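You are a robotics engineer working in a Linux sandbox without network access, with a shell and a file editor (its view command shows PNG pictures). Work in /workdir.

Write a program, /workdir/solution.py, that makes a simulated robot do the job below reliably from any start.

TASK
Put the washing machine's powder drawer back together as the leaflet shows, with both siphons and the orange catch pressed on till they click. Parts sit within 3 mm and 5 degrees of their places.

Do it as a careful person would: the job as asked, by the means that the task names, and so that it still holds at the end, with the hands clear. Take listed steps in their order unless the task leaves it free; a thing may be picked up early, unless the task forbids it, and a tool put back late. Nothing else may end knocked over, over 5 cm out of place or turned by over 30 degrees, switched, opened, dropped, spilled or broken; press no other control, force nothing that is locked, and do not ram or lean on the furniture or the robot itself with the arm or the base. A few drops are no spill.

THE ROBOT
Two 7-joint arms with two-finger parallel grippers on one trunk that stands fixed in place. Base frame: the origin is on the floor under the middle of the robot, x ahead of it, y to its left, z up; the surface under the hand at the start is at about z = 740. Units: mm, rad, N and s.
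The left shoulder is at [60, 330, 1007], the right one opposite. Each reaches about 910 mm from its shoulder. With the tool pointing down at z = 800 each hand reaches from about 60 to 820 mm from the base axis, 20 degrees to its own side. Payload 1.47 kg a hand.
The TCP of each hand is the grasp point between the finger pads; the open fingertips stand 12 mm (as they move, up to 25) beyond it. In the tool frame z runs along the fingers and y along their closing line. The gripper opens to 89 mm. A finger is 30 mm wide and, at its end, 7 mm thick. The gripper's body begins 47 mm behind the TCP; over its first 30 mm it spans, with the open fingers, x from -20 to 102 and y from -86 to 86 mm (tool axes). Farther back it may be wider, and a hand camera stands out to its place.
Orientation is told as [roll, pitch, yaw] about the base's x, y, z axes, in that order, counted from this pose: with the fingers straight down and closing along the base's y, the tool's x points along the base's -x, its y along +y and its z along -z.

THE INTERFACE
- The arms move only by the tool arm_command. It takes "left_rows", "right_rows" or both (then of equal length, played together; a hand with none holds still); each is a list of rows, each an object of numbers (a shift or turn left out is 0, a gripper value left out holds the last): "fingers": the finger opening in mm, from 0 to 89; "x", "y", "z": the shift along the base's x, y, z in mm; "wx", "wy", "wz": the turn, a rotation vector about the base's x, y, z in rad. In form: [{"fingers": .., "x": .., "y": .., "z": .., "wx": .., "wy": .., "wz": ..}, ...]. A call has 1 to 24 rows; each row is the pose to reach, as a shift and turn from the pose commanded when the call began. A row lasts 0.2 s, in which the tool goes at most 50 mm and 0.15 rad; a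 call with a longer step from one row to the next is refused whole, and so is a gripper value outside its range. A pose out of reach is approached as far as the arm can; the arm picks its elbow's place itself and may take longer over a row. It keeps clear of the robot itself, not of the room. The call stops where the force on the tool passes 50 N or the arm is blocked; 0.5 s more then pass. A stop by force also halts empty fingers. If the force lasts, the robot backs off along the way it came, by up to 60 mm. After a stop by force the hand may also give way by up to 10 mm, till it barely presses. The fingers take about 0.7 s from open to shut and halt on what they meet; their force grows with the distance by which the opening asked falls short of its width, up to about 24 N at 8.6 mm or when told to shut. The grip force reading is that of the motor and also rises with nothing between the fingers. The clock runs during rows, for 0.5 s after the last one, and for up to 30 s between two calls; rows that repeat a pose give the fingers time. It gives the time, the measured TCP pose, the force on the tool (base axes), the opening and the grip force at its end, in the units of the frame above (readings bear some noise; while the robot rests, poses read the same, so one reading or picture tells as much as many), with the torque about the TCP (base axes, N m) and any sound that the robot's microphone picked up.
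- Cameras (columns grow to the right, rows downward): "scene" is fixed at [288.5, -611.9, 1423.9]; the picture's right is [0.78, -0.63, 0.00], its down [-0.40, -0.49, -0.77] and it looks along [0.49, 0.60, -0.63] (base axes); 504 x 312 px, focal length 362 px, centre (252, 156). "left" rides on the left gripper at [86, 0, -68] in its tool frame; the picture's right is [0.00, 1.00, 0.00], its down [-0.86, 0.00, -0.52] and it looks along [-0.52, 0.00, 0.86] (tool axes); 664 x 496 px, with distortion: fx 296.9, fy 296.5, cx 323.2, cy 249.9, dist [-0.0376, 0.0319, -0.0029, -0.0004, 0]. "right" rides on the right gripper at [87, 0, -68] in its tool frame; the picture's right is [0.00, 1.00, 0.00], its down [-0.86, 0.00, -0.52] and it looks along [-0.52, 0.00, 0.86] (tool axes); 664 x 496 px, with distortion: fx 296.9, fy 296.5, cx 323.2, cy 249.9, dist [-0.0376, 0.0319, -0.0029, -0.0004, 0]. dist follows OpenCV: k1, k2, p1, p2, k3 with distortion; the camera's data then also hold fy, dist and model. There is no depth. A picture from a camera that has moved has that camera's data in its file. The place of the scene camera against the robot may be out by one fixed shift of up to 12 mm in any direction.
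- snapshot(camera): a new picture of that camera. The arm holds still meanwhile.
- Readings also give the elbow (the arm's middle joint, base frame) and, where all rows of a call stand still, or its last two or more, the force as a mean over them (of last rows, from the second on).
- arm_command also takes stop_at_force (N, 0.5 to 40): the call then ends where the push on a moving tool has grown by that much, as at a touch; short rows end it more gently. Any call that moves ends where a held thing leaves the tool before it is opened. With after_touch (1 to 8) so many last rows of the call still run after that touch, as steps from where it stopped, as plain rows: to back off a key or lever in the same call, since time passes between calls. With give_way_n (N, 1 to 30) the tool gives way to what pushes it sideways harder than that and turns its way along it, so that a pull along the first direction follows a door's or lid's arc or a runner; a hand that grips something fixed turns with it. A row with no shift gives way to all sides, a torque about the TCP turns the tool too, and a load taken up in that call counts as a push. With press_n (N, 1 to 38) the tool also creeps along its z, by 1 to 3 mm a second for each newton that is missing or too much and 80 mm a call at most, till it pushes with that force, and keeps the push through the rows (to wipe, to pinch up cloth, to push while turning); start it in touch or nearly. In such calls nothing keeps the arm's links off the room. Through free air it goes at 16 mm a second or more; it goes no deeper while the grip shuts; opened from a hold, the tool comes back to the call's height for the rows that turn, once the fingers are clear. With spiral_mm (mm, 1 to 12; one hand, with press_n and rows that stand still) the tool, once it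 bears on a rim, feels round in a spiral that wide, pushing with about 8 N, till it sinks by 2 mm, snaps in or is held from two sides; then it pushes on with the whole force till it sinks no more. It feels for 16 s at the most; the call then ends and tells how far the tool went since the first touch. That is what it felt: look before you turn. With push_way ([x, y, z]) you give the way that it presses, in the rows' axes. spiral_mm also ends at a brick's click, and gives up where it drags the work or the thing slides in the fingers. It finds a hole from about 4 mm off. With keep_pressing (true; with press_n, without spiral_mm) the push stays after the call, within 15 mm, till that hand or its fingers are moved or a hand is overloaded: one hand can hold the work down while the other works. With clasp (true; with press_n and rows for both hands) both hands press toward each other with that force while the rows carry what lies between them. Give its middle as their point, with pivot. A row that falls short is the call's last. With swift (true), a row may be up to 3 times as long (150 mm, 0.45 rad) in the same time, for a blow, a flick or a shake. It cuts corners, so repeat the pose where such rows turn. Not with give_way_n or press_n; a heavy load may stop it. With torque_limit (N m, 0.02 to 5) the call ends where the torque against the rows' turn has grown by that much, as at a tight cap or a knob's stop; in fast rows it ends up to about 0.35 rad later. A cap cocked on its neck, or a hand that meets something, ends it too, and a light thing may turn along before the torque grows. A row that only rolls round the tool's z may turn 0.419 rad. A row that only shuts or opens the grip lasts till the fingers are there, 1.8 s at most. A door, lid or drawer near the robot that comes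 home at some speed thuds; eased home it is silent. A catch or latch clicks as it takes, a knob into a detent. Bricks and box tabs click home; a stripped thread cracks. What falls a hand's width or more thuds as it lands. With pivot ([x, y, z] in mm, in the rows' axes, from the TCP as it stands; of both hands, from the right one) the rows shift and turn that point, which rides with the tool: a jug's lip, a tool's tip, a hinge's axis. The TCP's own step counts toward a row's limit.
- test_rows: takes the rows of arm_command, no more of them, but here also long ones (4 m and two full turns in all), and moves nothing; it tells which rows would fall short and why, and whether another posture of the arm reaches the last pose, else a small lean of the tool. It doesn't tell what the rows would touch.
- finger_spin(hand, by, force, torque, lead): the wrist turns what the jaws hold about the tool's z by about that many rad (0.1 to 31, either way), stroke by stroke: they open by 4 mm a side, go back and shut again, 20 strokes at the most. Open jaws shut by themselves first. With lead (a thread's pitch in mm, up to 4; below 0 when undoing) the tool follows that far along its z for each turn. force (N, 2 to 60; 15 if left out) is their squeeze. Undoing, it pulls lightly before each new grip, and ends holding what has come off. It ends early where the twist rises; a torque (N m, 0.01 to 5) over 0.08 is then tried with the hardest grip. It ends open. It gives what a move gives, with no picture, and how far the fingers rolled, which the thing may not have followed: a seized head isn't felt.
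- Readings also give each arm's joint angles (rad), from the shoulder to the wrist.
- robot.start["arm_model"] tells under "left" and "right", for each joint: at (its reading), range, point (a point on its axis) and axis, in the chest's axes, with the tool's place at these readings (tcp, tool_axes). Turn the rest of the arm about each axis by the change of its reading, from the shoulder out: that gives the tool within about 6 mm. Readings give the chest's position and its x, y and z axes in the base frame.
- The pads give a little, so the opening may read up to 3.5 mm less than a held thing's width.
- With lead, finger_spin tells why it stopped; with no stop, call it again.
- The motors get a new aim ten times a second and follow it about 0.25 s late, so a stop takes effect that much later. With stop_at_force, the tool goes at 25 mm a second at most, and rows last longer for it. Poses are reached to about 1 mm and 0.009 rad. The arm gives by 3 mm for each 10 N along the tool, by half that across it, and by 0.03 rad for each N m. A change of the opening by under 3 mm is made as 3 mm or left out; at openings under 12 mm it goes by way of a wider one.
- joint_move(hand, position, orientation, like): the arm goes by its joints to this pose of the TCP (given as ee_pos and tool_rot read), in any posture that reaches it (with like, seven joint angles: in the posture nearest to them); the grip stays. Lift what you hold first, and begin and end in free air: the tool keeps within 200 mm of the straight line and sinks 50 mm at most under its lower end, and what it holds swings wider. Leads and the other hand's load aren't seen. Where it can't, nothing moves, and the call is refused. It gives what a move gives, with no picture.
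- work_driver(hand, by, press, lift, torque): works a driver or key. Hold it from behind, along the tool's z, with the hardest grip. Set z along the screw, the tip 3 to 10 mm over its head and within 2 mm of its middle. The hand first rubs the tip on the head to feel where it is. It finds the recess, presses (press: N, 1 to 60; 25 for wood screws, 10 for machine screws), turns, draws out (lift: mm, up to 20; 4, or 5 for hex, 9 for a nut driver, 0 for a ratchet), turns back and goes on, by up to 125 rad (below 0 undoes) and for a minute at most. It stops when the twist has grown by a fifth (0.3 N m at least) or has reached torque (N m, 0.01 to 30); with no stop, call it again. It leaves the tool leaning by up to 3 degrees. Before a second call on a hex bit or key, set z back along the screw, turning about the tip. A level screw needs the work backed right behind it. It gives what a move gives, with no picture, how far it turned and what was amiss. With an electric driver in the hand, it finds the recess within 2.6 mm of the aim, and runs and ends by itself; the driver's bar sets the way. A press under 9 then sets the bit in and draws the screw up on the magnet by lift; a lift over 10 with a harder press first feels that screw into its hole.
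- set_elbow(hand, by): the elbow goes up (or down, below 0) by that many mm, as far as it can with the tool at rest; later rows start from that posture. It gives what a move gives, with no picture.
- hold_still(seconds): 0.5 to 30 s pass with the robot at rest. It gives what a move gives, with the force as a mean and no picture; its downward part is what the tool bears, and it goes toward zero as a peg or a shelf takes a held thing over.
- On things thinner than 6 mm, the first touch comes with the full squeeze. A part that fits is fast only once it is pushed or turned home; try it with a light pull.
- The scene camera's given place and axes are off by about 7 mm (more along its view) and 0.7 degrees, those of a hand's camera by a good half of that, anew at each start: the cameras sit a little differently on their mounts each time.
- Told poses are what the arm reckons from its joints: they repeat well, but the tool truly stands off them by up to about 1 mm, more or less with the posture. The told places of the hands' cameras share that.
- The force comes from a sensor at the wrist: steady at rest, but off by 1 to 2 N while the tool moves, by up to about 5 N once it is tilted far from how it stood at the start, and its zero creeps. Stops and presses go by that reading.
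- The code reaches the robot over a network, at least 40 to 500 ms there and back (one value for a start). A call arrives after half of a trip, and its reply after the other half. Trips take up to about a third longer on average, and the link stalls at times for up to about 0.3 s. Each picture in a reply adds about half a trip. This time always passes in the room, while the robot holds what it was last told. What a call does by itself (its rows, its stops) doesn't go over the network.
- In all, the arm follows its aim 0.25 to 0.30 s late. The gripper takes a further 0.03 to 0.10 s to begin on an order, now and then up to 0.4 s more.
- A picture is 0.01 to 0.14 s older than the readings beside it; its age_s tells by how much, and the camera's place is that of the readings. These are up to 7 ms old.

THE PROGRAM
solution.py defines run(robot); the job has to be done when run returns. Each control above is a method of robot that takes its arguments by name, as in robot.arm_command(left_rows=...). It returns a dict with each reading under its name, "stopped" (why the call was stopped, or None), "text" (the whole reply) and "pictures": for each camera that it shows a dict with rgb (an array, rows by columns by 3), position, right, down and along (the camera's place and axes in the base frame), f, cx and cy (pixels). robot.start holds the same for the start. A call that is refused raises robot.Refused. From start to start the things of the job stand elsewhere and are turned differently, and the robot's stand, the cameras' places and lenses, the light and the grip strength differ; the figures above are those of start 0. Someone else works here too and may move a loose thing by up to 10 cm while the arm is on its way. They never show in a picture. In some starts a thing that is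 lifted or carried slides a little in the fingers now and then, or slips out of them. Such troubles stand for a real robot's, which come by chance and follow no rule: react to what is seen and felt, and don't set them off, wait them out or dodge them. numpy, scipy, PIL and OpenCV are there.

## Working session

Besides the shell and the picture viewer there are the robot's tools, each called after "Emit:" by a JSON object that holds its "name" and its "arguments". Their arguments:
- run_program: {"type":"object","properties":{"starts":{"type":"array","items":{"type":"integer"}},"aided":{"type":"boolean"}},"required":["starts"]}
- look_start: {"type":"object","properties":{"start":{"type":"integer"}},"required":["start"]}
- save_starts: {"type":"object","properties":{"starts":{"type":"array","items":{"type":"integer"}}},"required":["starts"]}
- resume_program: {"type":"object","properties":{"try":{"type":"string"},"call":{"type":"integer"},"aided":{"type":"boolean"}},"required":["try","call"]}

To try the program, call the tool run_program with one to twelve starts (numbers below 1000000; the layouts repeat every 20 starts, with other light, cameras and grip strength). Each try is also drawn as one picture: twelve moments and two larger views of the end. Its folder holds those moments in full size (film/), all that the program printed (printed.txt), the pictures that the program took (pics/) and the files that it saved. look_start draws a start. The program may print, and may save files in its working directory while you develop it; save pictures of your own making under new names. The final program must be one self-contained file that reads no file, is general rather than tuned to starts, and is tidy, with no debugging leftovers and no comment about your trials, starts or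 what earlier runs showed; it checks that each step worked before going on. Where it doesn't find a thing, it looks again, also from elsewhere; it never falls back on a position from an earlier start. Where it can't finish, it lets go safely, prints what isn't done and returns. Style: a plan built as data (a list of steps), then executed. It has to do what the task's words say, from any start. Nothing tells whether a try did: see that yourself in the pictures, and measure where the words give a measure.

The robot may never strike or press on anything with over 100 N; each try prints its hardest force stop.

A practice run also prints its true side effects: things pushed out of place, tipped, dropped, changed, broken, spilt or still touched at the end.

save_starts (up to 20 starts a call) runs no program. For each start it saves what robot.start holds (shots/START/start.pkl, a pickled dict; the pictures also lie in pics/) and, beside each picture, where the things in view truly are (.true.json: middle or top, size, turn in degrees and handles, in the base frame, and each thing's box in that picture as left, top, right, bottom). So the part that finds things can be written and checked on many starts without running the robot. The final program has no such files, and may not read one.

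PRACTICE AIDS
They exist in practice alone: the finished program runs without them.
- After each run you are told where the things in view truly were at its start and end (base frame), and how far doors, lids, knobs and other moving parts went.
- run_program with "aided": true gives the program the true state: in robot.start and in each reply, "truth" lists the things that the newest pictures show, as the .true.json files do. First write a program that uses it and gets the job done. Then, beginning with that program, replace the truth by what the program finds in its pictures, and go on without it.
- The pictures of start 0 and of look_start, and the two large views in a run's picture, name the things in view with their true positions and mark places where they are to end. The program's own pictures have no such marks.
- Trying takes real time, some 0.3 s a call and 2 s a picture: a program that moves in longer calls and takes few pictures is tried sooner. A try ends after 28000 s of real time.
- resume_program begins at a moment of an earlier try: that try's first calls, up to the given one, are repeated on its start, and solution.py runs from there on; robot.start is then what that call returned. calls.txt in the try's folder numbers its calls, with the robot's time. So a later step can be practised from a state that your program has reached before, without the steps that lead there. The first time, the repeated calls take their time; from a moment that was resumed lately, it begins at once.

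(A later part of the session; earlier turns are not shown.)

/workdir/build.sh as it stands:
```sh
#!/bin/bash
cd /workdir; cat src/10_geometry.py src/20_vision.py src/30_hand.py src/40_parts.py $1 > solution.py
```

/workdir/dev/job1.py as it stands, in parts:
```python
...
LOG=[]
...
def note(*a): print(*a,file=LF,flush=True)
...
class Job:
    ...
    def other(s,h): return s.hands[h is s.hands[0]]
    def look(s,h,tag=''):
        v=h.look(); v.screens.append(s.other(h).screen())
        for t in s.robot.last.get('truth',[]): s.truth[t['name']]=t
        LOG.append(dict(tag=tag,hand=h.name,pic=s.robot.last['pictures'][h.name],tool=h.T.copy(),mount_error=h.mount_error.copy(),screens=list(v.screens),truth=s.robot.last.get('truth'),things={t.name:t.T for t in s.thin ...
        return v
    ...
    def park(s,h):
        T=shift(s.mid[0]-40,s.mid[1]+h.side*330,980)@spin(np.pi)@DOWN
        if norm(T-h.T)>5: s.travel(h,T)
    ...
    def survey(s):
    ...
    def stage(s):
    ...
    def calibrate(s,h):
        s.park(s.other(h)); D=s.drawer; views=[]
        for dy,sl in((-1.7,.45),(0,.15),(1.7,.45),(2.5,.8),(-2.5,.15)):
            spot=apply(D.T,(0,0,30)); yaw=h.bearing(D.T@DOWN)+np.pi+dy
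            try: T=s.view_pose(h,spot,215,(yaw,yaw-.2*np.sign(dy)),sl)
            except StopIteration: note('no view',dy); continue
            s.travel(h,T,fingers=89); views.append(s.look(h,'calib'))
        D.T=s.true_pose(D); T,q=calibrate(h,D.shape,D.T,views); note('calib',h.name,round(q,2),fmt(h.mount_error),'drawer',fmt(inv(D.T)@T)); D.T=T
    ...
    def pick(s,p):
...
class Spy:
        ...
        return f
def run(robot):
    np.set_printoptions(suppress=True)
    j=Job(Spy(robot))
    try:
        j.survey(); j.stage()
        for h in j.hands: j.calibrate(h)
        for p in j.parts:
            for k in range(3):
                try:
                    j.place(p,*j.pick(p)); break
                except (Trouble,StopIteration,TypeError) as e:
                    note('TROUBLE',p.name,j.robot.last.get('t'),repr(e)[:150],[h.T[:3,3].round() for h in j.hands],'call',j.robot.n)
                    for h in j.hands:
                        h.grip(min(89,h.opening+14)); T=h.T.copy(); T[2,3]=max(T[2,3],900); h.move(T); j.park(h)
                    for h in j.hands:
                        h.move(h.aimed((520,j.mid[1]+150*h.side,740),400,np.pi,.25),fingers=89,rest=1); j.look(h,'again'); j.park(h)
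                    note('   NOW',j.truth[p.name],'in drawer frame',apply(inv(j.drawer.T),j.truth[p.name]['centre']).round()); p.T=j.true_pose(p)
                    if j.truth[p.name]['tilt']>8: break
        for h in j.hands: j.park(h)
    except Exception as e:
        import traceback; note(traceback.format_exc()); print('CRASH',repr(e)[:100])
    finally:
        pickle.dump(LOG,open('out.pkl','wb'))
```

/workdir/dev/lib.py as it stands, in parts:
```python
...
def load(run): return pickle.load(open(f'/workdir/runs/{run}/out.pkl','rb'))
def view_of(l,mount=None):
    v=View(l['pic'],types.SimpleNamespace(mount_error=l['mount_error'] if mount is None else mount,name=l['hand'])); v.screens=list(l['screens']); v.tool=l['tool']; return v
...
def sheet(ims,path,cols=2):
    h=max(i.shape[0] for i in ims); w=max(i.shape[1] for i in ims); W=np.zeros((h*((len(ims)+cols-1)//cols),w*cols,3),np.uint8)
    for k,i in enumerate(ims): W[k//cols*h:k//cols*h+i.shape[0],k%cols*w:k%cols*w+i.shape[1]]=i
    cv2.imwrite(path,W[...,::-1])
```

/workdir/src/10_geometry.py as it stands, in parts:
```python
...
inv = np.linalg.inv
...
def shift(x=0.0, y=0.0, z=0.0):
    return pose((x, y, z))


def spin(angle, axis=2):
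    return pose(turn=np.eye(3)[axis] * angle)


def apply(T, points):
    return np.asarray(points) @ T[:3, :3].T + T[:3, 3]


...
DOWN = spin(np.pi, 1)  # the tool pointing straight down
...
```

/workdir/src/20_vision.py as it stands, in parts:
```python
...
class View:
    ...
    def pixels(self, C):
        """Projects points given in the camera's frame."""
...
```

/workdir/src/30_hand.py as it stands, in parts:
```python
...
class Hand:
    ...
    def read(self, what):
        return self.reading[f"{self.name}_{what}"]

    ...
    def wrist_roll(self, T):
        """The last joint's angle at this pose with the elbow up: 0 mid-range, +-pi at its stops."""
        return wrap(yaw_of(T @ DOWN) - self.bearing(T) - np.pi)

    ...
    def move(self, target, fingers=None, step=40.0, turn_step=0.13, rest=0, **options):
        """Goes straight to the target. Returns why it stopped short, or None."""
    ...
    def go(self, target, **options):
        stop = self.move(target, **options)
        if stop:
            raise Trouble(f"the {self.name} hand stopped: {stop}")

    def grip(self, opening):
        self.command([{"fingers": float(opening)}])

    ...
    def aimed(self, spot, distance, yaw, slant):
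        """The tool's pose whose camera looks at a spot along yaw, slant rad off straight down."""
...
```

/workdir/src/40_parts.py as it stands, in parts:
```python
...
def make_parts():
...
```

Emit:
{"name": "run_program", "arguments": {"starts": [20,21,25,26,27,28,29,30], "aided": true}}

```text
start 20: the program ran to its end; ended at 480 s after 295 calls; force stops 0; side effects: none; picture: runs/011_start20/film.png
truly, at the start (base frame, mm): powder drawer middle [674.0, 38.0, 769.0], turned 172.0 degrees; liquid gate middle [768.0, 386.0, 775.0], turned -93.0 degrees; lane divider middle [765.0, 316.0, 775.0], turned -93.0 degrees; dosing insert middle [645.0, -248.0, 776.0], turned -94.0 degrees; softener lid middle [749.0, -266.0, 756.0], turned -94.0 degrees; drawer front middle [691.0, -362.0, 780.0], turned -94.0 degrees; softener siphon middle [762.0, 246.0, 763.0], turned -93.0 degrees; bleach siphon middle [668.0, 381.0, 763.0], turned -93.0 degrees; release catch middle [636.0, 337.0, 751.0], turned 21.0 degrees; blue parts tray middle [720.0, 318.0, 749.0], turned -93.0 degrees; teal parts tray middle [696.0, -297.0, 746.0], turned -94.0 degrees
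truly, at the end (base frame, mm): powder drawer middle [514.0, 17.0, 769.0], turned -91.0 degrees; liquid gate middle [483.0, 52.0, 775.0], turned -91.0 degrees; lane divider middle [545.0, 25.0, 775.0], turned -91.0 degrees; dosing insert middle [473.0, -71.0, 791.0], turned -91.0 degrees; softener lid middle [547.0, -47.0, 799.0], turned -90.0 degrees; drawer front middle [511.0, -115.0, 778.0], turned -91.0 degrees; softener siphon middle [545.0, -20.0, 767.0], turned -92.0 degrees; bleach siphon middle [547.0, 80.0, 767.0], turned -106.0 degrees; teal parts tray middle [696.0, -297.0, 746.0], turned -94.0 degrees; blue parts tray middle [728.0, 320.0, 749.0], turned -93.0 degrees; yellow t-shirt middle [983.0, -406.0, 776.0], its own corners (two of the hem, then the upper outer ends) [[904.0, -410.0, 745.0], [976.0, -402.0, 745.0], [1032.0, -504.0, 745.0], [928.0, -329.0, 745.0]], the middle of its top edge [1067.0, -429.0, 749.0], 21% lying open; small washing tub middle [980.0, -415.0, 785.0], turned -90.0 degrees; drawer leaflet middle [974.0, -6.0, 873.0], turned -88.0 degrees

start 21: the program ran to its end; ended at 519 s after 315 calls; force stops 0; side effects: none; picture: runs/011_start21/film.png
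truly, at the start (base frame, mm): powder drawer middle [580.0, -81.0, 769.0], turned 17.0 degrees; liquid gate middle [654.0, 336.0, 775.0], turned -84.0 degrees; lane divider middle [661.0, 267.0, 775.0], turned -84.0 degrees; dosing insert middle [540.0, -345.0, 776.0], turned -90.0 degrees; softener lid middle [645.0, -355.0, 756.0], turned -90.0 degrees; drawer front middle [595.0, -455.0, 780.0], turned -90.0 degrees; softener siphon middle [668.0, 197.0, 763.0], turned -84.0 degrees; bleach siphon middle [556.0, 316.0, 763.0], turned -84.0 degrees; release catch middle [538.0, 244.0, 751.0], turned -155.0 degrees; teal parts tray middle [595.0, -390.0, 746.0], turned -90.0 degrees; blue parts tray middle [617.0, 262.0, 749.0], turned -84.0 degrees
truly, at the end (base frame, mm): powder drawer middle [504.0, -55.0, 769.0], turned -90.0 degrees; lane divider middle [535.0, -47.0, 775.0], turned -90.0 degrees; dosing insert middle [472.0, -131.0, 785.0], turned -90.0 degrees; softener lid middle [535.0, -119.0, 795.0], turned -90.0 degrees; drawer front middle [512.0, -189.0, 816.0], turned -89.0 degrees; softener siphon middle [535.0, -91.0, 767.0], turned -75.0 degrees; bleach siphon middle [535.0, 9.0, 767.0], turned -119.0 degrees; teal parts tray middle [595.0, -390.0, 746.0], turned -90.0 degrees; yellow t-shirt middle [883.0, -505.0, 776.0], its own corners (two of the hem, then the upper outer ends) [[804.0, -510.0, 745.0], [876.0, -502.0, 745.0], [933.0, -604.0, 745.0], [828.0, -429.0, 745.0]], the middle of its top edge [968.0, -528.0, 749.0], 21% lying open; drawer leaflet middle [859.0, -135.0, 873.0], turned -85.0 degrees; small washing tub middle [880.0, -515.0, 785.0], turned -90.0 degrees

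start 25: the program ran to its end; ended at 438 s after 293 calls; force stops 0; side effects: none; picture: runs/011_start25/film.png
truly, at the start (base frame, mm): powder drawer middle [548.0, 52.0, 769.0], turned -35.0 degrees; liquid gate middle [660.0, 440.0, 775.0], turned -90.0 degrees; lane divider middle [660.0, 370.0, 775.0], turned -90.0 degrees; dosing insert middle [541.0, -206.0, 776.0], turned -85.0 degrees; softener lid middle [646.0, -207.0, 756.0], turned -85.0 degrees; drawer front middle [604.0, -311.0, 780.0], turned -85.0 degrees; softener siphon middle [660.0, 300.0, 763.0], turned -90.0 degrees; bleach siphon middle [560.0, 430.0, 763.0], turned -90.0 degrees; release catch middle [562.0, 385.0, 751.0], turned -19.0 degrees; blue parts tray middle [615.0, 370.0, 749.0], turned -90.0 degrees; teal parts tray middle [599.0, -246.0, 746.0], turned -85.0 degrees; drawer leaflet middle [856.0, 48.0, 873.0], turned -95.0 degrees
truly, at the end (base frame, mm): powder drawer middle [490.0, 69.0, 769.0], turned -91.0 degrees; liquid gate middle [459.0, 103.0, 775.0], turned -91.0 degrees; lane divider middle [521.0, 78.0, 775.0], turned -91.0 degrees; dosing insert middle [457.0, -20.0, 776.0], turned -91.0 degrees; softener lid middle [520.0, 6.0, 795.0], turned -91.0 degrees; drawer front middle [487.0, -62.0, 778.0], turned -91.0 degrees; softener siphon middle [521.0, 33.0, 767.0], turned -91.0 degrees; bleach siphon middle [522.0, 133.0, 767.0], turned -165.0 degrees; release catch middle [491.0, 186.0, 797.0], turned -90.0 degrees; teal parts tray middle [598.0, -246.0, 746.0], turned -85.0 degrees; blue parts tray middle [615.0, 370.0, 749.0], turned -90.0 degrees; yellow t-shirt middle [883.0, -355.0, 776.0], its own corners (two of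 the hem, then the upper outer ends) [[804.0, -360.0, 745.0], [876.0, -352.0, 745.0], [933.0, -454.0, 745.0], [828.0, -279.0, 745.0]], the middle of its top edge [967.0, -378.0, 749.0], 21% lying open; small washing tub middle [880.0, -365.0, 785.0], turned -90.0 degrees; drawer leaflet middle [856.0, 48.0, 873.0], turned -95.0 degrees

start 26: the program ran to its end; ended at 665 s after 337 calls; force stops 0; side effects: none; picture: runs/011_start26/film.png
truly, at the start (base frame, mm): powder drawer middle [557.0, -83.0, 769.0], turned -157.0 degrees; liquid gate middle [663.0, 290.0, 775.0], turned -91.0 degrees; lane divider middle [661.0, 220.0, 775.0], turned -91.0 degrees; dosing insert middle [540.0, -345.0, 776.0], turned -90.0 degrees; softener lid middle [645.0, -355.0, 756.0], turned -90.0 degrees; drawer front middle [595.0, -455.0, 780.0], turned -90.0 degrees; softener siphon middle [660.0, 150.0, 763.0], turned -91.0 degrees; bleach siphon middle [563.0, 282.0, 763.0], turned -91.0 degrees; release catch middle [528.0, 209.0, 751.0], turned 15.0 degrees; blue parts tray middle [616.0, 221.0, 749.0], turned -91.0 degrees; teal parts tray middle [595.0, -390.0, 746.0], turned -90.0 degrees
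truly, at the end (base frame, mm): powder drawer middle [499.0, -77.0, 769.0], turned -90.0 degrees; liquid gate middle [568.0, 160.0, 746.0], turned 78.0 degrees; lane divider middle [530.0, -68.0, 775.0], turned -90.0 degrees; dosing insert middle [467.0, -167.0, 776.0], turned -90.0 degrees; softener lid middle [530.0, -140.0, 795.0], turned -91.0 degrees; drawer front middle [498.0, -208.0, 778.0], turned -90.0 degrees; softener siphon middle [530.0, -113.0, 767.0], turned -74.0 degrees; bleach siphon middle [531.0, -13.0, 767.0], turned -89.0 degrees; release catch middle [499.0, 39.0, 797.0], turned 91.0 degrees; teal parts tray middle [595.0, -390.0, 746.0], turned -90.0 degrees; blue parts tray middle [622.0, 222.0, 749.0], turned -91.0 degrees; yellow t-shirt middle [883.0, -505.0, 776.0], its own corners (two of the hem, then the upper outer ends) [[804.0, -510.0, 745.0], [876.0, -502.0, 745.0], [933.0, -604.0, 745.0], [828.0, -429.0, 745.0]], the middle of its top edge [968.0, -528.0, 749.0], 21% lying open; small washing tub middle [880.0, -515.0, 785.0], turned -90.0 degrees; drawer leaflet middle [887.0, -126.0, 873.0], turned -91.0 degrees

start 27: the program ran to its end; ended at 443 s after 296 calls; force stops 0; side effects: none; picture: runs/011_start27/film.png
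truly, at the start (base frame, mm): powder drawer middle [557.0, -30.0, 769.0], turned 146.0 degrees; liquid gate middle [639.0, 351.0, 775.0], turned -79.0 degrees; lane divider middle [653.0, 282.0, 775.0], turned -79.0 degrees; dosing insert middle [543.0, -286.0, 776.0], turned -95.0 degrees; softener lid middle [646.0, -304.0, 756.0], turned -95.0 degrees; drawer front middle [588.0, -400.0, 780.0], turned -95.0 degrees; softener siphon middle [666.0, 213.0, 763.0], turned -79.0 degrees; bleach siphon middle [543.0, 322.0, 763.0], turned -79.0 degrees; release catch middle [528.0, 264.0, 751.0], turned -166.0 degrees; teal parts tray middle [594.0, -335.0, 746.0], turned -95.0 degrees; blue parts tray middle [609.0, 273.0, 749.0], turned -79.0 degrees
truly, at the end (base frame, mm): powder drawer middle [497.0, -12.0, 769.0], turned -90.0 degrees; liquid gate middle [466.0, 22.0, 775.0], turned -90.0 degrees; lane divider middle [529.0, -3.0, 775.0], turned -90.0 degrees; dosing insert middle [466.0, -101.0, 776.0], turned -90.0 degrees; softener lid middle [530.0, -75.0, 795.0], turned -90.0 degrees; drawer front middle [498.0, -144.0, 778.0], turned -90.0 degrees; softener siphon middle [529.0, -47.0, 767.0], turned -73.0 degrees; bleach siphon middle [529.0, 53.0, 767.0], turned -73.0 degrees; release catch middle [497.0, 104.0, 797.0], turned -90.0 degrees; teal parts tray middle [593.0, -336.0, 746.0], turned -95.0 degrees; blue parts tray middle [617.0, 275.0, 749.0], turned -79.0 degrees; yellow t-shirt middle [883.0, -455.0, 776.0], its own corners (two of the hem, then the upper outer ends) [[804.0, -460.0, 745.0], [876.0, -452.0, 745.0], [933.0, -554.0, 745.0], [828.0, -379.0, 745.0]], the middle of its top edge [967.0, -478.0, 749.0], 21% lying open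; small washing tub middle [880.0, -465.0, 785.0], turned -90.0 degrees; drawer leaflet middle [903.0, -88.0, 873.0], turned -88.0 degrees

start 28: the program ran to its end; ended at 475 s after 289 calls; force stops 0; side effects: none; picture: runs/011_start28/film.png
truly, at the start (base frame, mm): powder drawer middle [736.0, -2.0, 769.0], turned 166.0 degrees; liquid gate middle [590.0, -390.0, 775.0], turned 90.0 degrees; lane divider middle [590.0, -320.0, 775.0], turned 90.0 degrees; dosing insert middle [706.0, 268.0, 776.0], turned 94.0 degrees; softener lid middle [600.0, 270.0, 756.0], turned 94.0 degrees; drawer front middle [643.0, 374.0, 780.0], turned 94.0 degrees; softener siphon middle [590.0, -250.0, 763.0], turned 90.0 degrees; bleach siphon middle [690.0, -380.0, 763.0], turned 90.0 degrees; release catch middle [727.0, -355.0, 751.0], turned 171.0 degrees; drawer leaflet middle [391.0, -11.0, 873.0], turned 92.0 degrees; blue parts tray middle [635.0, -320.0, 749.0], turned 90.0 degrees; yellow t-shirt middle [367.0, 406.0, 776.0], its own corners (two of the hem, then the upper outer ends) [[446.0, 410.0, 745.0], [374.0, 402.0, 745.0], [318.0, 504.0, 745.0], [422.0, 329.0, 745.0]], the middle of its top edge [283.0, 429.0, 749.0], 21% lying open
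truly, at the end (base frame, mm): powder drawer middle [628.0, -17.0, 769.0], turned 90.0 degrees; liquid gate middle [660.0, -73.0, 774.0], turned 67.0 degrees; lane divider middle [583.0, -313.0, 782.0], turned 89.0 degrees; dosing insert middle [660.0, 73.0, 776.0], turned 90.0 degrees; softener lid middle [597.0, 45.0, 795.0], turned 90.0 degrees; drawer front middle [628.0, 114.0, 778.0], turned 90.0 degrees; bleach siphon middle [597.0, -81.0, 767.0], turned 75.0 degrees; release catch middle [629.0, -133.0, 797.0], turned 90.0 degrees; blue parts tray middle [634.0, -317.0, 749.0], turned 89.0 degrees; teal parts tray middle [647.0, 309.0, 746.0], turned 94.0 degrees; yellow t-shirt middle [367.0, 406.0, 776.0], its own corners (two of the hem, then the upper outer ends) [[446.0, 410.0, 745.0], [374.0, 402.0, 745.0], [318.0, 504.0, 745.0], [422.0, 329.0, 745.0]], the middle of its top edge [283.0, 429.0, 749.0], 21% lying open; small washing tub middle [370.0, 415.0, 785.0], turned 90.0 degrees; drawer leaflet middle [391.0, -11.0, 873.0], turned 92.0 degrees

start 29: the program ran to its end; ended at 487 s after 315 calls; force stops 0; side effects: none; picture: runs/011_start29/film.png
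truly, at the start (base frame, mm): powder drawer middle [568.0, -19.0, 769.0], turned 69.0 degrees; liquid gate middle [655.0, 409.0, 775.0], turned -87.0 degrees; lane divider middle [659.0, 339.0, 775.0], turned -87.0 degrees; dosing insert middle [543.0, -264.0, 776.0], turned -91.0 degrees; softener lid middle [647.0, -277.0, 756.0], turned -91.0 degrees; drawer front middle [595.0, -375.0, 780.0], turned -91.0 degrees; softener siphon middle [663.0, 269.0, 763.0], turned -87.0 degrees; bleach siphon middle [556.0, 393.0, 763.0], turned -87.0 degrees; release catch middle [531.0, 346.0, 751.0], turned 14.0 degrees; teal parts tray middle [597.0, -310.0, 746.0], turned -91.0 degrees; blue parts tray middle [614.0, 336.0, 749.0], turned -87.0 degrees
truly, at the end (base frame, mm): powder drawer middle [507.0, 22.0, 769.0], turned -90.0 degrees; liquid gate middle [646.0, 319.0, 755.0], turned 93.0 degrees; lane divider middle [539.0, 31.0, 775.0], turned -90.0 degrees; dosing insert middle [475.0, -54.0, 785.0], turned -90.0 degrees; softener lid middle [539.0, -41.0, 795.0], turned -90.0 degrees; drawer front middle [508.0, -110.0, 778.0], turned -90.0 degrees; softener siphon middle [539.0, -14.0, 767.0], turned -60.0 degrees; bleach siphon middle [538.0, 86.0, 767.0], turned -14.0 degrees; release catch middle [506.0, 138.0, 797.0], turned 90.0 degrees; teal parts tray middle [597.0, -310.0, 746.0], turned -91.0 degrees; blue parts tray middle [623.0, 338.0, 749.0], turned -87.0 degrees; yellow t-shirt middle [883.0, -405.0, 776.0], its own corners (two of the hem, then the upper outer ends) [[804.0, -410.0, 745.0], [876.0, -402.0, 745.0], [933.0, -504.0, 745.0], [828.0, -329.0, 745.0]], the middle of its top edge [967.0, -428.0, 749.0], 21% lying open; small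 washing tub middle [880.0, -415.0, 785.0], turned -90.0 degrees

start 30: the program ran to its end; ended at 596 s after 302 calls; force stops 0; side effects: none; picture: runs/011_start30/film.png
truly, at the start (base frame, mm): powder drawer middle [648.0, -152.0, 769.0], turned 107.0 degrees; liquid gate middle [710.0, 231.0, 775.0], turned -94.0 degrees; lane divider middle [705.0, 161.0, 775.0], turned -94.0 degrees; dosing insert middle [594.0, -407.0, 776.0], turned -91.0 degrees; softener lid middle [698.0, -419.0, 756.0], turned -91.0 degrees; drawer front middle [646.0, -518.0, 780.0], turned -91.0 degrees; softener siphon middle [701.0, 91.0, 763.0], turned -94.0 degrees; bleach siphon middle [610.0, 228.0, 763.0], turned -94.0 degrees; release catch middle [580.0, 124.0, 751.0], turned 138.0 degrees
truly, at the end (base frame, mm): powder drawer middle [461.0, -138.0, 769.0], turned -90.0 degrees; liquid gate middle [430.0, -104.0, 775.0], turned -90.0 degrees; lane divider middle [493.0, -129.0, 775.0], turned -90.0 degrees; dosing insert middle [430.0, -227.0, 776.0], turned -90.0 degrees; softener lid middle [493.0, -201.0, 795.0], turned -90.0 degrees; drawer front middle [461.0, -269.0, 778.0], turned -90.0 degrees; softener siphon middle [493.0, -174.0, 767.0], turned -75.0 degrees; bleach siphon middle [493.0, -74.0, 767.0], turned -90.0 degrees; release catch middle [462.0, -22.0, 797.0], turned 90.0 degrees; teal parts tray middle [648.0, -453.0, 746.0], turned -91.0 degrees; blue parts tray middle [665.0, 161.0, 749.0], turned -93.0 degrees; yellow t-shirt middle [933.0, -555.0, 776.0], its own corners (two of the hem, then the upper outer ends) [[854.0, -560.0, 745.0], [926.0, -552.0, 745.0], [983.0, -654.0, 745.0], [878.0, -479.0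, 745.0]], the middle of its top edge [1018.0, -578.0, 749.0], 21% lying open; small washing tub middle [930.0, -565.0, 785.0], turned -90.0 degrees
```

```bash
cd /workdir; for s in 20 21 25 26 27 28 29 30; do echo == $s; grep -E "TROUBLE|NOW|MOVED|!!|LIFT|calib" runs/011_start$s/log.txt | sed -e "s/the commanded pose is now the measured one//; s/'size': \[[^]]*\], //; s/Trouble('the//; s/array//g" | grep -v '!!.*left the tool'| cut -c1-210;  done
```

```text
== 20
calib left 0.73 [ 0.29 -1.38 -0.12] [-0.5   0.1  -0.41] drawer [-0.06  0.76  0.11] [ 0.05  0.01 -0.2 ]
calib right 0.76 [ 3.91  0.33 -3.67] [ 0.09 -0.2   0.11] drawer [ 0.06 -0.67 -0.2 ] [-0.    0.    0.04]
== 21
calib left 0.65 [-1.55  0.5   4.74] [-0.03  0.23 -0.48] drawer [ 0.65  0.39 -0.58] [ 0.04  0.05 -0.45]
calib right 0.72 [-0.08 -3.78  3.11] [-0.   -0.   -0.15] drawer [ 0.22  1.46 -1.36] [ 0.06  0.03 -0.4 ]
TROUBLE liquid gate 194.8  left hand stopped: stopped in row 12 (left hand): the held thing left the tool; ') [([573., 188., 888.]), ([ 565., -374.,  980.])] call 110
   NOW {'name': 'liquid gate', 'centre': [593.0, 192.0, 746.0], 'yaw': -170.0, 'tilt': 90, 'foot_top_z': [744.0, 748.0]} in drawer frame [-237.  101.    6.]
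TROUBLE bleach siphon 280.1  left hand stopped: stopped in row 4 (left hand): the held thing left the tool; ') [([552., 266., 861.]), ([ 565., -374.,  980.])] call 165
   NOW {'name': 'bleach siphon', 'centre': [556.0, 293.0, 763.0], 'yaw': -90.0, 'tilt': 0, 'foot_top_z': [744.0, 782.0]} in drawer frame [-340.   63.   23.]
== 25
calib left 0.74 [ 1.81 -0.31 -2.84] [ 0.37 -0.2   0.25] drawer [-0.23  1.24  0.72] [-0.03 -0.02  0.01]
calib right 0.67 [-0.51  0.29  5.45] [-0.11  0.49 -0.49] drawer [ 0.07  0.9  -0.28] [ 0.07 -0.    0.48]
== 26
calib left 0.65 [-3.63  1.22 -3.46] [-0.1   0.83 -1.23] drawer [1.3  1.15 1.01] [ 0.01 -0.21  1.62]
calib right 0.65 [ 5.94  0.88 -0.1 ] [ 0.27 -0.58  0.26] drawer [ 0.16 -1.34 -1.37] [-0.04  0.   -0.55]
TROUBLE liquid gate 220.2  left hand stopped: stopped in row 11 (left hand): the held thing left the tool; ') [([578., 155., 887.]), ([ 567., -398.,  980.])] call 106
   NOW {'name': 'liquid gate', 'centre': [562.0, 159.0, 746.0], 'yaw': -16.0, 'tilt': 90, 'foot_top_z': [744.0, 748.0]} in drawer frame [-226.   80.    5.]
TROUBLE dosing insert 383.6  right hand stopped: stopped in row 4 (right hand): the held thing left the tool; ') [([567., 262., 980.]), ([ 540., -344.,  889.])] call 189
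   NOW {'name': 'dosing insert', 'centre': [542.0, -345.0, 776.0], 'yaw': -91.0, 'tilt': 0, 'foot_top_z': [744.0, 808.0]} in drawer frame [273.  35.  35.]
TROUBLE dosing insert 427.1  right hand stopped: stopped in row 12 (right hand): the held thing left the tool; ') [([567., 262., 980.]), ([ 469., -169.,  890.])] call 214
   NOW {'name': 'dosing insert', 'centre': [477.0, -186.0, 822.0], 'yaw': -89.0, 'tilt': 0, 'foot_top_z': [790.0, 854.0]} in drawer frame [112. -25.  81.]
== 27
calib left 0.67 [-0.73 -0.88 -5.25] [-0.22 -0.35 -0.08] drawer [ 0.54 -0.52  0.07] [-0.06 -0.07 -0.23]
calib right 0.73 [-3.26 -1.2  -1.08] [-0.07  0.1   0.02] drawer [ 0.73  0.22 -1.63] [-0.02 -0.06 -0.45]
== 28
calib left 0.72 [ 5.74 -1.39  1.18] [-0.19  0.06 -0.16] drawer [-1.06  0.16 -0.1 ] [-0.    0.01 -0.05]
calib right 0.7 [0.86 5.3  5.64] [-0.19  0.02 -0.11] drawer [ 0.15 -1.26 -0.54] [-0.07  0.01  0.13]
TROUBLE lane divider 134.3  right hand stopped: stopped in row 1 (right hand): the held thing left the tool; ') [([562., 307., 980.]), ([ 590., -309.,  887.])] call 79
   NOW {'name': 'lane divider', 'centre': [581.0, -323.0, 783.0], 'yaw': 90.0, 'tilt': 20, 'foot_top_z': [744.0, 822.0]} in drawer frame [-298.   40.   44.]
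TROUBLE liquid gate 171.8  right hand stopped: stopped in row 21 (right hand): the held thing left the tool; ') [([562., 307., 980.]), ([649., -70., 887.])] call 104
   NOW {'name': 'liquid gate', 'centre': [648.0, -72.0, 784.0], 'yaw': 84.0, 'tilt': 79, 'foot_top_z': [749.0, 819.0]} in drawer frame [-47. -28.  44.]
== 29
calib left 0.64 [-1.5   0.54 -2.73] [ 0.03 -0.33 -0.06] drawer [-0.23 -0.65 -0.37] [0.02 0.09 0.21]
calib right 0.74 [-0.66 -1.7   3.07] [ 0.01 -0.12 -0.08] drawer [-0.62 -0.46 -0.99] [0.02 0.   0.47]
TROUBLE liquid gate 174.9  left hand stopped: stopped in row 8 (left hand): the held thing left the tool; ') [([602., 311., 887.]), ([ 566., -298.,  980.])] call 108
   NOW {'name': 'liquid gate', 'centre': [636.0, 319.0, 756.0], 'yaw': 93.0, 'tilt': 109, 'foot_top_z': [744.0, 768.0]} in drawer frame [-287.  140.   16.]
TROUBLE bleach siphon 258.8  left hand stopped: stopped in row 17 (left hand): the held thing left the tool; ') [([536., 144., 861.]), ([ 566., -298.,  980.])] call 163
   NOW {'name': 'bleach siphon', 'centre': [545.0, 178.0, 759.0], 'yaw': -105.0, 'tilt': 0, 'foot_top_z': [740.0, 778.0]} in drawer frame [-149.   46.   19.]
== 30
calib left 0.69 [-4.97 -3.48  9.2 ] [0.46 0.14 0.16] drawer [ 0.61 -0.07  0.05] [-0.04  0.02 -0.16]
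calib right 0.76 [-2.59  2.33 -0.41] [-0.25  0.34 -0.03] drawer [-0.44  0.26 -1.39] [ 0.04  0.   -0.2 ]
```

```bash
cd /workdir; for s in 20 21 25 26 27 28 29 30; do echo == $s; python3 - $s <<'E'
import sys,re
txt=open(f'runs/011_start{sys.argv[1]}/log.txt').read()
blocks=re.split(r'\n(?=[a-z ]+ seen )',txt)[1:]
for b in blocks:
    g=lambda k:(re.findall(k+r' (.*)',b) or [''])[0]
    name=b.split(' seen')[0]
    downs=re.findall(r'down to (\S+) at (\S+) ',b)
    both=[float(x) for x in re.findall(r'-?\d+\.\d*',g('both'))]
    print(f"{name[:9]:9s} both",' '.join(f'{x:5.1f}' for x in both),'| last',downs[-1][1] if downs else '', 'snap' if 'snap' in b else '','|',re.sub(r' +',' ',g('truth done')))
E
done
```

```text
== 20
lane divi both   0.8   0.1   0.2  -0.1   0.4   0.1   0.6 | last 0.2  | [-5.8 32. 35. ] [744.0, 806.0] 0 0
liquid ga both   0.8   0.1  -0.2  -0.3   0.1   0.2   0.1 | last 0.6  | [-28.9 -32. 35. ] [744.0, 806.0] 0 0
softener  both   0.9  -0.2  -0.1  -0.1   0.5   0.3   0.0 | last 1.6 snap | [40.2 31. 27. ] [748.0, 786.0] 0 0
bleach si both   0.7  -1.0   0.1   0.2   0.1   2.6   0.0 | last 1.1 snap | [-59.8 33. 27. ] [748.0, 786.0] -15 0
dosing in both   0.7   0.0   0.3   0.0  -0.2  -0.4  -0.2 | last 46.3  | [ 93.1 -40. 51. ] [748.0, 833.0] 0 57
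softener  both   0.6   0.1   0.2   0.2  -0.2  -0.2  -0.4 | last 6.8  | [67.5 35.1 59. ] [783.0, 815.0] 1 7
release c both   0.8   0.9  -0.5  -1.3   0.1   2.1   0.1 | last 2.4 snap | [-111.9 -0. 57. ] [790.0, 804.0] 180 0
drawer fr both   0.7   0.5   0.7  -1.8   0.3   0.0  -0.1 | last 48.8  | [136.2 -0.7 38. ] [741.0, 814.0] 0 1
== 21
lane divi both   0.8  -0.6   0.4  -0.1   0.2   0.8   0.3 | last 1.0  | [-4.8 32. 35. ] [744.0, 806.0] 0 0
liquid ga both  | last   | 
softener  both   0.8  -0.1   0.5  -0.2  -0.1   0.5  -0.1 | last 1.2 snap | [40.7 32.4 27. ] [748.0, 786.0] 15 0
bleach si both  | last   | 
bleach si both   0.8  -0.0  -0.1  -0.2   0.2   0.2   0.0 | last 1.3 snap | [-59.8 32. 27. ] [748.0, 786.0] -29 0
dosing in both   0.6  -0.5   0.2   0.2   0.1  -0.2  -0.1 | last 47.2  | [ 80.2 -31. 45. ] [744.0, 826.0] 0 55
softener  both   0.6  -0.5  -0.7   4.1  -0.4  -0.3  -0.2 | last 1.2  | [68.2 32. 55. ] [783.0, 807.0] 0 0
release c both   0.8   1.4  -0.3  -1.3  -0.0   3.2   0.1 | last 3.2 snap | [-111.8 -1. 57. ] [790.0, 804.0] 0 0
drawer fr both   0.7  -0.8  -0.5  -1.1  -0.7   0.3  -0.3 | last 48.8  | [138.2 8. 76. ] [761.0, 871.0] 1 14
== 25
lane divi both   0.8  -0.5   0.5  -1.1  -0.0   0.6   0.3 | last 0.5  | [-4.8 32. 35. ] [744.0, 806.0] 0 0
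liquid ga both   0.8  -0.5  -0.1  -0.4   0.3   0.6   0.3 | last 0.8  | [-30.9 -31. 35. ] [744.0, 806.0] 0 0
softener  both   0.8   0.2   0.1  -0.2  -0.0   0.2   0.0 | last 0.8 snap | [40.2 32. 27. ] [748.0, 786.0] 0 0
bleach si both   0.7  -0.9   0.3   0.1  -0.2   2.6  -0.0 | last 0.3 snap | [-60.4 30.9 27. ] [748.0, 786.0] -74 0
dosing in both   0.7  -0.3   0.6  -0.1   0.0  -0.5  -0.3 | last 0.8  | [ 93.7 -30.4 36. ] [744.0, 808.0] 0 0
softener  both   0.6  -1.9  -0.2   0.4  -0.3   1.2  -0.1 | last 1.8  | [66.6 32.1 55. ] [783.0, 807.0] 0 0
release c both   0.9   0.7  -0.0  -1.3   0.1   2.2  -0.1 | last 1.3 snap | [-111.8 -1. 57. ] [790.0, 804.0] 1 0
drawer fr both   0.7  -0.9  -1.2  -1.3   0.8  -0.2  -0.4 | last 48.9  | [135.2 -0.7 38. ] [741.0, 814.0] 0 1
== 26
lane divi both   0.8  -1.3  -0.1   0.1   0.0   0.5  -0.3 | last 1.6  | [-4.8 32. 35. ] [744.0, 806.0] 1 0
liquid ga both  | last   | 
softener  both   0.7  -1.7  -0.1   1.6   0.5   0.4  -0.1 | last 0.4 snap | [39.7 32.4 27. ] [748.0, 786.0] 16 0
bleach si both   0.8  -0.0   0.6  -0.2   0.0   0.4   0.0 | last 1.0 snap | [-60.8 32. 27. ] [748.0, 786.0] 1 0
dosing in both  | last   | 
dosing in both  | last   | 
dosing in both   0.7  -0.1   0.2   0.3  -0.2  -0.5   0.7 | last 0.8  | [ 94.2 -31. 36. ] [744.0, 808.0] 0 0
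softener  both   0.6  -1.7  -0.3   0.3  -0.6   1.3  -0.2 | last 2.0  | [67.2 32. 55. ] [783.0, 807.0] 0 0
release c both   0.7   1.4   1.5  -1.1   0.5   3.3  -0.5 | last 3.4 snap | [-111.8 0. 57. ] [790.0, 804.0] 181 0
drawer fr both   0.7   2.0   0.8  -0.5  -0.5  -1.3   0.3 | last 2.2  | [135.2 -1. 38. ] [742.0, 814.0] 0 0
== 27
lane divi both   0.8  -0.3   0.3   0.1   0.3   0.5  -0.1 | last 0.6  | [-4.8 32. 35. ] [744.0, 806.0] 0 0
liquid ga both   0.8   0.2  -0.3  -0.5   0.2  -0.5   0.1 | last 0.5  | [-29.9 -31. 35. ] [744.0, 806.0] 0 0
softener  both   0.8  -1.0  -0.5  -0.1   0.1   2.9   0.1 | last 0.8 snap | [39.7 31.4 27. ] [748.0, 786.0] 16 0
bleach si both   0.7  -1.5   0.2   0.6  -0.2   2.9   0.0 | last 0.2 snap | [-60.8 32. 27. ] [748.0, 786.0] 17 0
dosing in both   0.6   0.3   0.2  -0.1   0.1  -0.5   0.2 | last 1.0  | [ 93.1 -31. 36. ] [744.0, 808.0] 0 0
softener  both   0.6  -1.0  -0.1   2.0   0.7   0.8   0.4 | last -0.0  | [68.2 32. 55. ] [783.0, 807.0] 0 0
release c both   0.8   0.9  -0.2  -0.6   0.3   1.8  -0.1 | last 2.0 snap | [-111.8 0. 57. ] [790.0, 804.0] 0 0
drawer fr both   0.7   0.8   0.6   0.1  -0.3  -0.8   0.1 | last 48.2  | [136.2 1. 38. ] [741.0, 814.0] 0 1
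== 28
lane divi both  | last   | 
liquid ga both  | last   | 
softener  both   0.8  -0.1  -0.1  -0.2  -0.0   0.3  -0.0 | last 1.6 snap | [40.1 32. 27. ] [748.0, 786.0] -16 0
bleach si both   0.8   0.7  -0.3  -0.1   0.1   0.4  -0.0 | last 1.4 snap | [-59.9 32. 27. ] [748.0, 786.0] -15 0
dosing in both   0.7  -0.5   0.6  -0.7   0.1  -0.1   0.3 | last 0.9  | [ 94.2 -32. 36. ] [744.0, 808.0] 0 0
softener  both   0.6  -0.1   0.1   0.1  -0.0   0.4  -0.2 | last 1.3  | [66.1 31. 55. ] [783.0, 807.0] 0 0
release c both   0.9   1.7   1.1  -1.1   0.6   1.2  -0.8 | last 2.2 snap | [-111.8 -1. 57. ] [790.0, 804.0] 0 0
drawer fr both   0.7   0.6  -0.3   2.7   0.3   0.2  -0.1 | last 1.0  | [135.2 0. 38. ] [742.0, 814.0] 0 0
== 29
lane divi both   0.8  -0.6   0.3  -0.1   0.3   0.5   0.1 | last 0.7  | [-5.8 32. 35. ] [744.0, 806.0] 1 0
liquid ga both  | last   | 
softener  both   0.8  -1.0   0.5   0.2  -0.7   2.8   0.0 | last 1.3 snap | [39.7 31.4 27. ] [748.0, 786.0] 29 0
bleach si both  | last   | 
bleach si both   0.7   0.3   0.3  -0.4   0.2  -0.1  -0.0 | last 1.4 snap | [-59.8 31. 27. ] [748.0, 786.0] 76 0
dosing in both   0.6  -0.1   0.1  -0.3   0.1  -0.4  -0.2 | last 46.3  | [ 80.1 -32. 45. ] [744.0, 826.0] 0 55
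softener  both   0.6  -0.4   0.1   0.3  -0.2  -0.1  -0.1 | last 0.8  | [67.2 32. 55. ] [783.0, 807.0] 0 0
release c both   0.7   0.7  -0.0  -1.2   0.1   3.1   0.1 | last 2.6 snap | [-111.8 -1. 57. ] [790.0, 804.0] 180 0
drawer fr both   0.6   0.2  -0.4  -0.4  -0.4   0.2  -0.0 | last -0.4  | [136.2 1. 38. ] [742.0, 814.0] 0 1
== 30
lane divi both   0.8   0.1   0.3  -0.2   0.4   0.1   0.2 | last -0.1  | [-3.8 32. 35. ] [744.0, 806.0] 0 0
liquid ga both   0.7  -0.0   0.7  -0.0   0.1  -0.1  -0.2 | last 0.2  | [-29.9 -31. 35. ] [744.0, 806.0] 0 0
softener  both   0.8  -1.1   0.6   0.4  -0.3   2.6  -0.1 | last 1.4 snap | [40.7 31.4 27. ] [748.0, 786.0] 15 0
bleach si both   0.8   0.9   0.4  -3.6   0.1  -0.4   0.0 | last 1.6 snap | [-59.8 31. 27. ] [748.0, 786.0] 1 0
dosing in both   0.6   0.0   0.1  -0.6   0.8  -0.3   0.1 | last 1.4  | [ 93.1 -31. 36. ] [744.0, 808.0] 0 0
softener  both   0.5  -1.4  -0.2   0.9  -0.6  -0.1   0.9 | last 2.6  | [67.2 32. 55. ] [783.0, 807.0] 1 0
release c both   0.8   1.0   0.6   0.8  -0.3   3.0   0.2 | last 2.6 snap | [-112.8 1. 57. ] [790.0, 804.0] 180 0
drawer fr both   0.7  -0.1  -0.1   2.9  -0.1  -0.3  -0.2 | last 1.6  | [135.2 0. 38. ] [742.0, 814.0] 0 0
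```

```bash
cd /workdir; cat > /tmp/a.py <<'E'
exec(open('/workdir/dev/lib.py').read())
ims=[]
for run,name,k in(('011_start21','liquid gate',0),('011_start26','liquid gate',0),('011_start29','liquid gate',0),('011_start28','lane divider',1),('011_start28','liquid gate',3),('010_start4','dosing insert',1)):
    L=load(run); l=[l for l in L if l['tag']=='again'][k]; v=view_of(l)
    c=next(t for t in l['truth'] if t['name']==name)['centre']; u=v.pixels(apply(inv(v.camera),[c]))[0].astype(int)
    x0,y0=np.clip(u[0]-70,0,664-140),np.clip(u[1]-60,0,496-120)
    ims.append(cv2.resize(v.rgb[y0:y0+120,x0:x0+140],None,fx=3,fy=3,interpolation=cv2.INTER_CUBIC))
sheet(ims,'/tmp/o.png',3)
E
python3 /tmp/a.py
```

```text
(no output)
```

View /tmp/o.png

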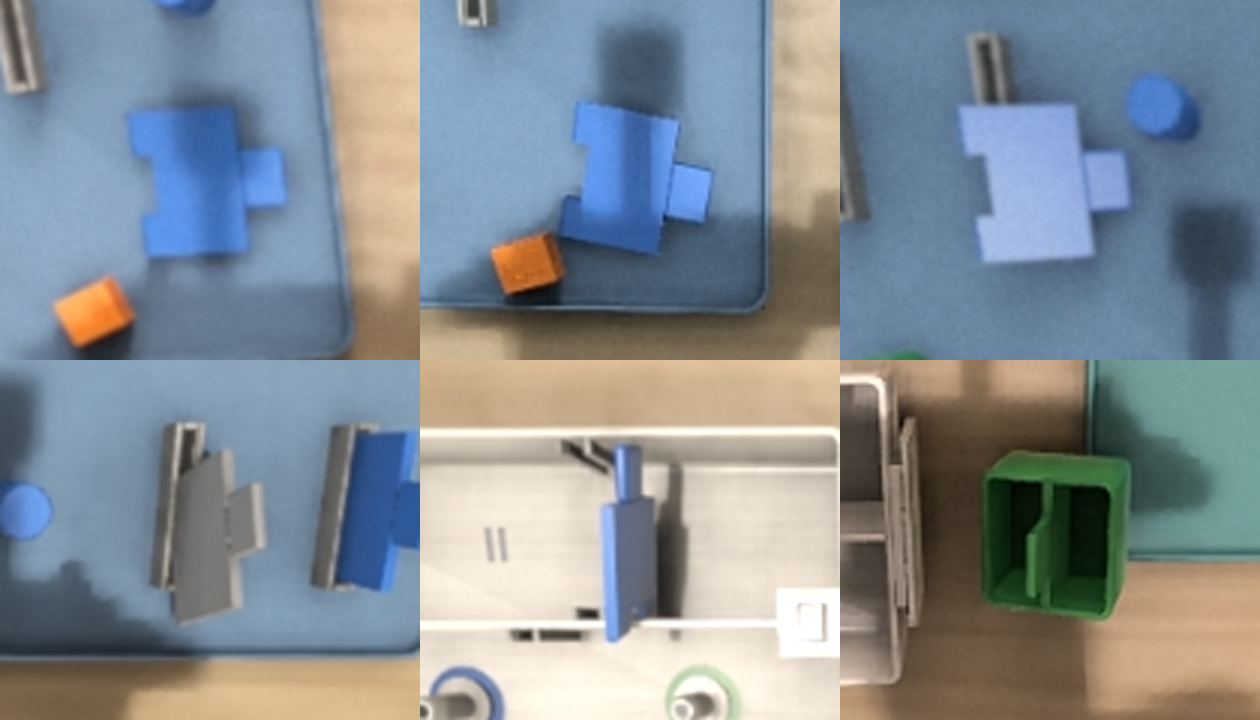

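```bash
cd /workdir; python3 - <<'E'
s=open('dev/job1.py').read()
a=s.index("def run(robot)")
s=s[:a]+'''def run(robot):
    np.set_printoptions(suppress=True)
    j=Job(Spy(robot))
    try:
        j.survey(); j.stage()
        for h in j.hands: j.calibrate(h)
        for p in j.parts:
            if p.name=='bleach siphon': continue
            h,H,b=j.pick(p); o=j.other(h); back=h.T@shift(z=0); P0=p.T
            h.go(shift(z=90)@h.T); up=h.T
            for roll in(0,1.3):
                T=shift(470,j.mid[1]+h.side*50,960)@spin(-h.side*1.3,0)@spin(np.pi+h.side*(np.pi/2-roll)*-1)@DOWN
                if T[2,0]<-.2: T=T@spin(np.pi)
                note(p.name,roll,h.wrist_roll(T),h.move(T,rest=1),h.read('joint angles')); p.T=h.T@H; v=j.look(h,'held '+p.name); p.T=h.T@H
                spot=apply(p.T,p.shape.middle*(1,1,.5)); d=150+50*(p.name in('drawer front','softener lid'))
                for dy,sl in((0,1.2),(-.7,1.5),(0,1.83),(.55,1.5)):
                    T=o.aimed(spot,d,h.side*np.pi/2+dy*h.side,sl)
                    note('  obs',dy,sl,round(o.wrist_roll(T),2),o.move(T,rest=1,fingers=89),o.read('joint angles')); j.look(o,'inspect '+p.name)
                o.move(o.aimed(spot,d+130,h.side*np.pi/2,1.1))
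            j.park(o); h.go(up); h.go(shift(z=-90)@h.T); h.move(shift(z=-2)@P0@inv(H),step=2,stop_at_force=5); h.grip(p.grip_width+14); h.go(shift(z=60)@h.T); p.T=P0
        for h in j.hands: j.park(h)
    except Exception as e:
        import traceback; note(traceback.format_exc()); print('CRASH',repr(e)[:100])
    finally:
        pickle.dump(LOG,open('out.pkl','wb'))
'''
open('dev/insp.py','w').write(s)
E
./build.sh dev/insp.py
```

```text
(no output)
```

Emit:
{"name": "run_program", "arguments": {"starts": [25], "aided": true}}

```text
start 25: the program ran to its end; ended at 532 s after 355 calls; force stops 0; side effects: none; picture: runs/012_start25/film.png
truly, at the start (base frame, mm): powder drawer middle [548.0, 52.0, 769.0], turned -35.0 degrees; liquid gate middle [660.0, 440.0, 775.0], turned -90.0 degrees; lane divider middle [660.0, 370.0, 775.0], turned -90.0 degrees; dosing insert middle [541.0, -206.0, 776.0], turned -85.0 degrees; softener lid middle [646.0, -207.0, 756.0], turned -85.0 degrees; drawer front middle [604.0, -311.0, 780.0], turned -85.0 degrees; softener siphon middle [660.0, 300.0, 763.0], turned -90.0 degrees; bleach siphon middle [560.0, 430.0, 763.0], turned -90.0 degrees; release catch middle [562.0, 385.0, 751.0], turned -19.0 degrees; blue parts tray middle [615.0, 370.0, 749.0], turned -90.0 degrees; teal parts tray middle [599.0, -246.0, 746.0], turned -85.0 degrees; drawer leaflet middle [856.0, 48.0, 873.0], turned -95.0 degrees
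truly, at the end (base frame, mm): powder drawer middle [479.0, 73.0, 769.0], turned -90.0 degrees; liquid gate middle [660.0, 442.0, 775.0], turned -90.0 degrees; lane divider middle [660.0, 370.0, 775.0], turned -90.0 degrees; dosing insert middle [541.0, -206.0, 776.0], turned -85.0 degrees; softener lid middle [646.0, -208.0, 756.0], turned -86.0 degrees; drawer front middle [605.0, -311.0, 780.0], turned -85.0 degrees; softener siphon middle [661.0, 299.0, 763.0], turned -90.0 degrees; bleach siphon middle [560.0, 430.0, 763.0], turned -90.0 degrees; release catch middle [562.0, 385.0, 751.0], turned -19.0 degrees; teal parts tray middle [599.0, -247.0, 746.0], turned -85.0 degrees; blue parts tray middle [615.0, 370.0, 749.0], turned -90.0 degrees; small washing tub middle [880.0, -365.0, 785.0], turned -90.0 degrees; drawer leaflet middle [856.0, 48.0, 873.0], turned -95.0 degrees
```

```bash
cd /workdir; grep -E "obs|^[a-z ]+ [01]" runs/012_start25/log.txt | cut -c1-130 | head -11; grep -c -E "reach|stopped" runs/012_start25/log.txt; cat > /tmp/a.py <<'E'
exec(open('/workdir/dev/lib.py').read())
L=load('012_start25'); parts={p.name:p for p in make_parts()}
def crop(v,c,r,n=300):
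    C=apply(inv(v.camera),[c]); u=v.pixels(C)[0]; s=r*297/C[0,2]; k=n/(2*s)
    return cv2.warpAffine(v.rgb,np.array([[k,0,n/2-k*u[0]],[0,k,n/2-k*u[1]]]),(n,n),flags=cv2.INTER_CUBIC)
ims=[]
for name,r in(('lane divider',45),('softener siphon',28),('dosing insert',52),('softener lid',68),('release catch',22),('drawer front',95)):
    ls=[l for l in L if l['tag']=='inspect '+name]
    for k in(0,2,5,7):
        l=ls[k]; v=view_of(l); im=crop(v,apply(l['things'][name],parts[name].shape.middle),r,250); ims.append((255*(im/255.)**.6).astype(np.uint8))
sheet(ims,'/tmp/o.png',4)
E
python3 /tmp/a.py
```

```text
stage left 0.7503814450114046 [-1.75  1.97 -0.73] [-0.05  0.43  0.34]
calib left 0.74 [ 1.81  0.17 -2.84] [ 0.51 -0.21  0.29] drawer [-0.25  1.3   0.51] [ 0.   -0.   -0.01]
calib right 0.67 [-0.22  0.24  5.77] [-0.12  0.44 -0.53] drawer [-0.18  1.01 -0.69] [ 0.07 -0.02  0.53]
lane divider seen 0.76 [-0.69  0.73  0.71] [-0.03  0.05 -0.19] tilt 0 call 68 t 103.8
    above 0.77 [-0.64  0.67  0.57] [-0.01  0.15 -0.17]
    gripped 0.83 [ 0.62  0.51 -0.99] [ 0.03  1.56 -0.35]
lane divider 0 -1.3733930883899272 None [-0.45, 0.101, 0.4, 2.347, 1.328, 1.363, -2.426]
  obs 0 1.2 -2.2 None [0.661, 0.044, -0.082, 2.061, 0.789, 0.805, 1.66]
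  obs -0.7 1.5 -3.02 None [0.785, -0.07, 0.096, 2.251, 2.297, -0.003, 0.857]
  obs 0 1.83 -2.08 None [0.578, 0.131, -0.243, 2.265, 1.635, 1.157, 0.787]
  obs 0.55 1.5 -1.54 None [0.63, 0.443, -0.335, 1.628, 1.054, 1.527, 1.016]
0
```

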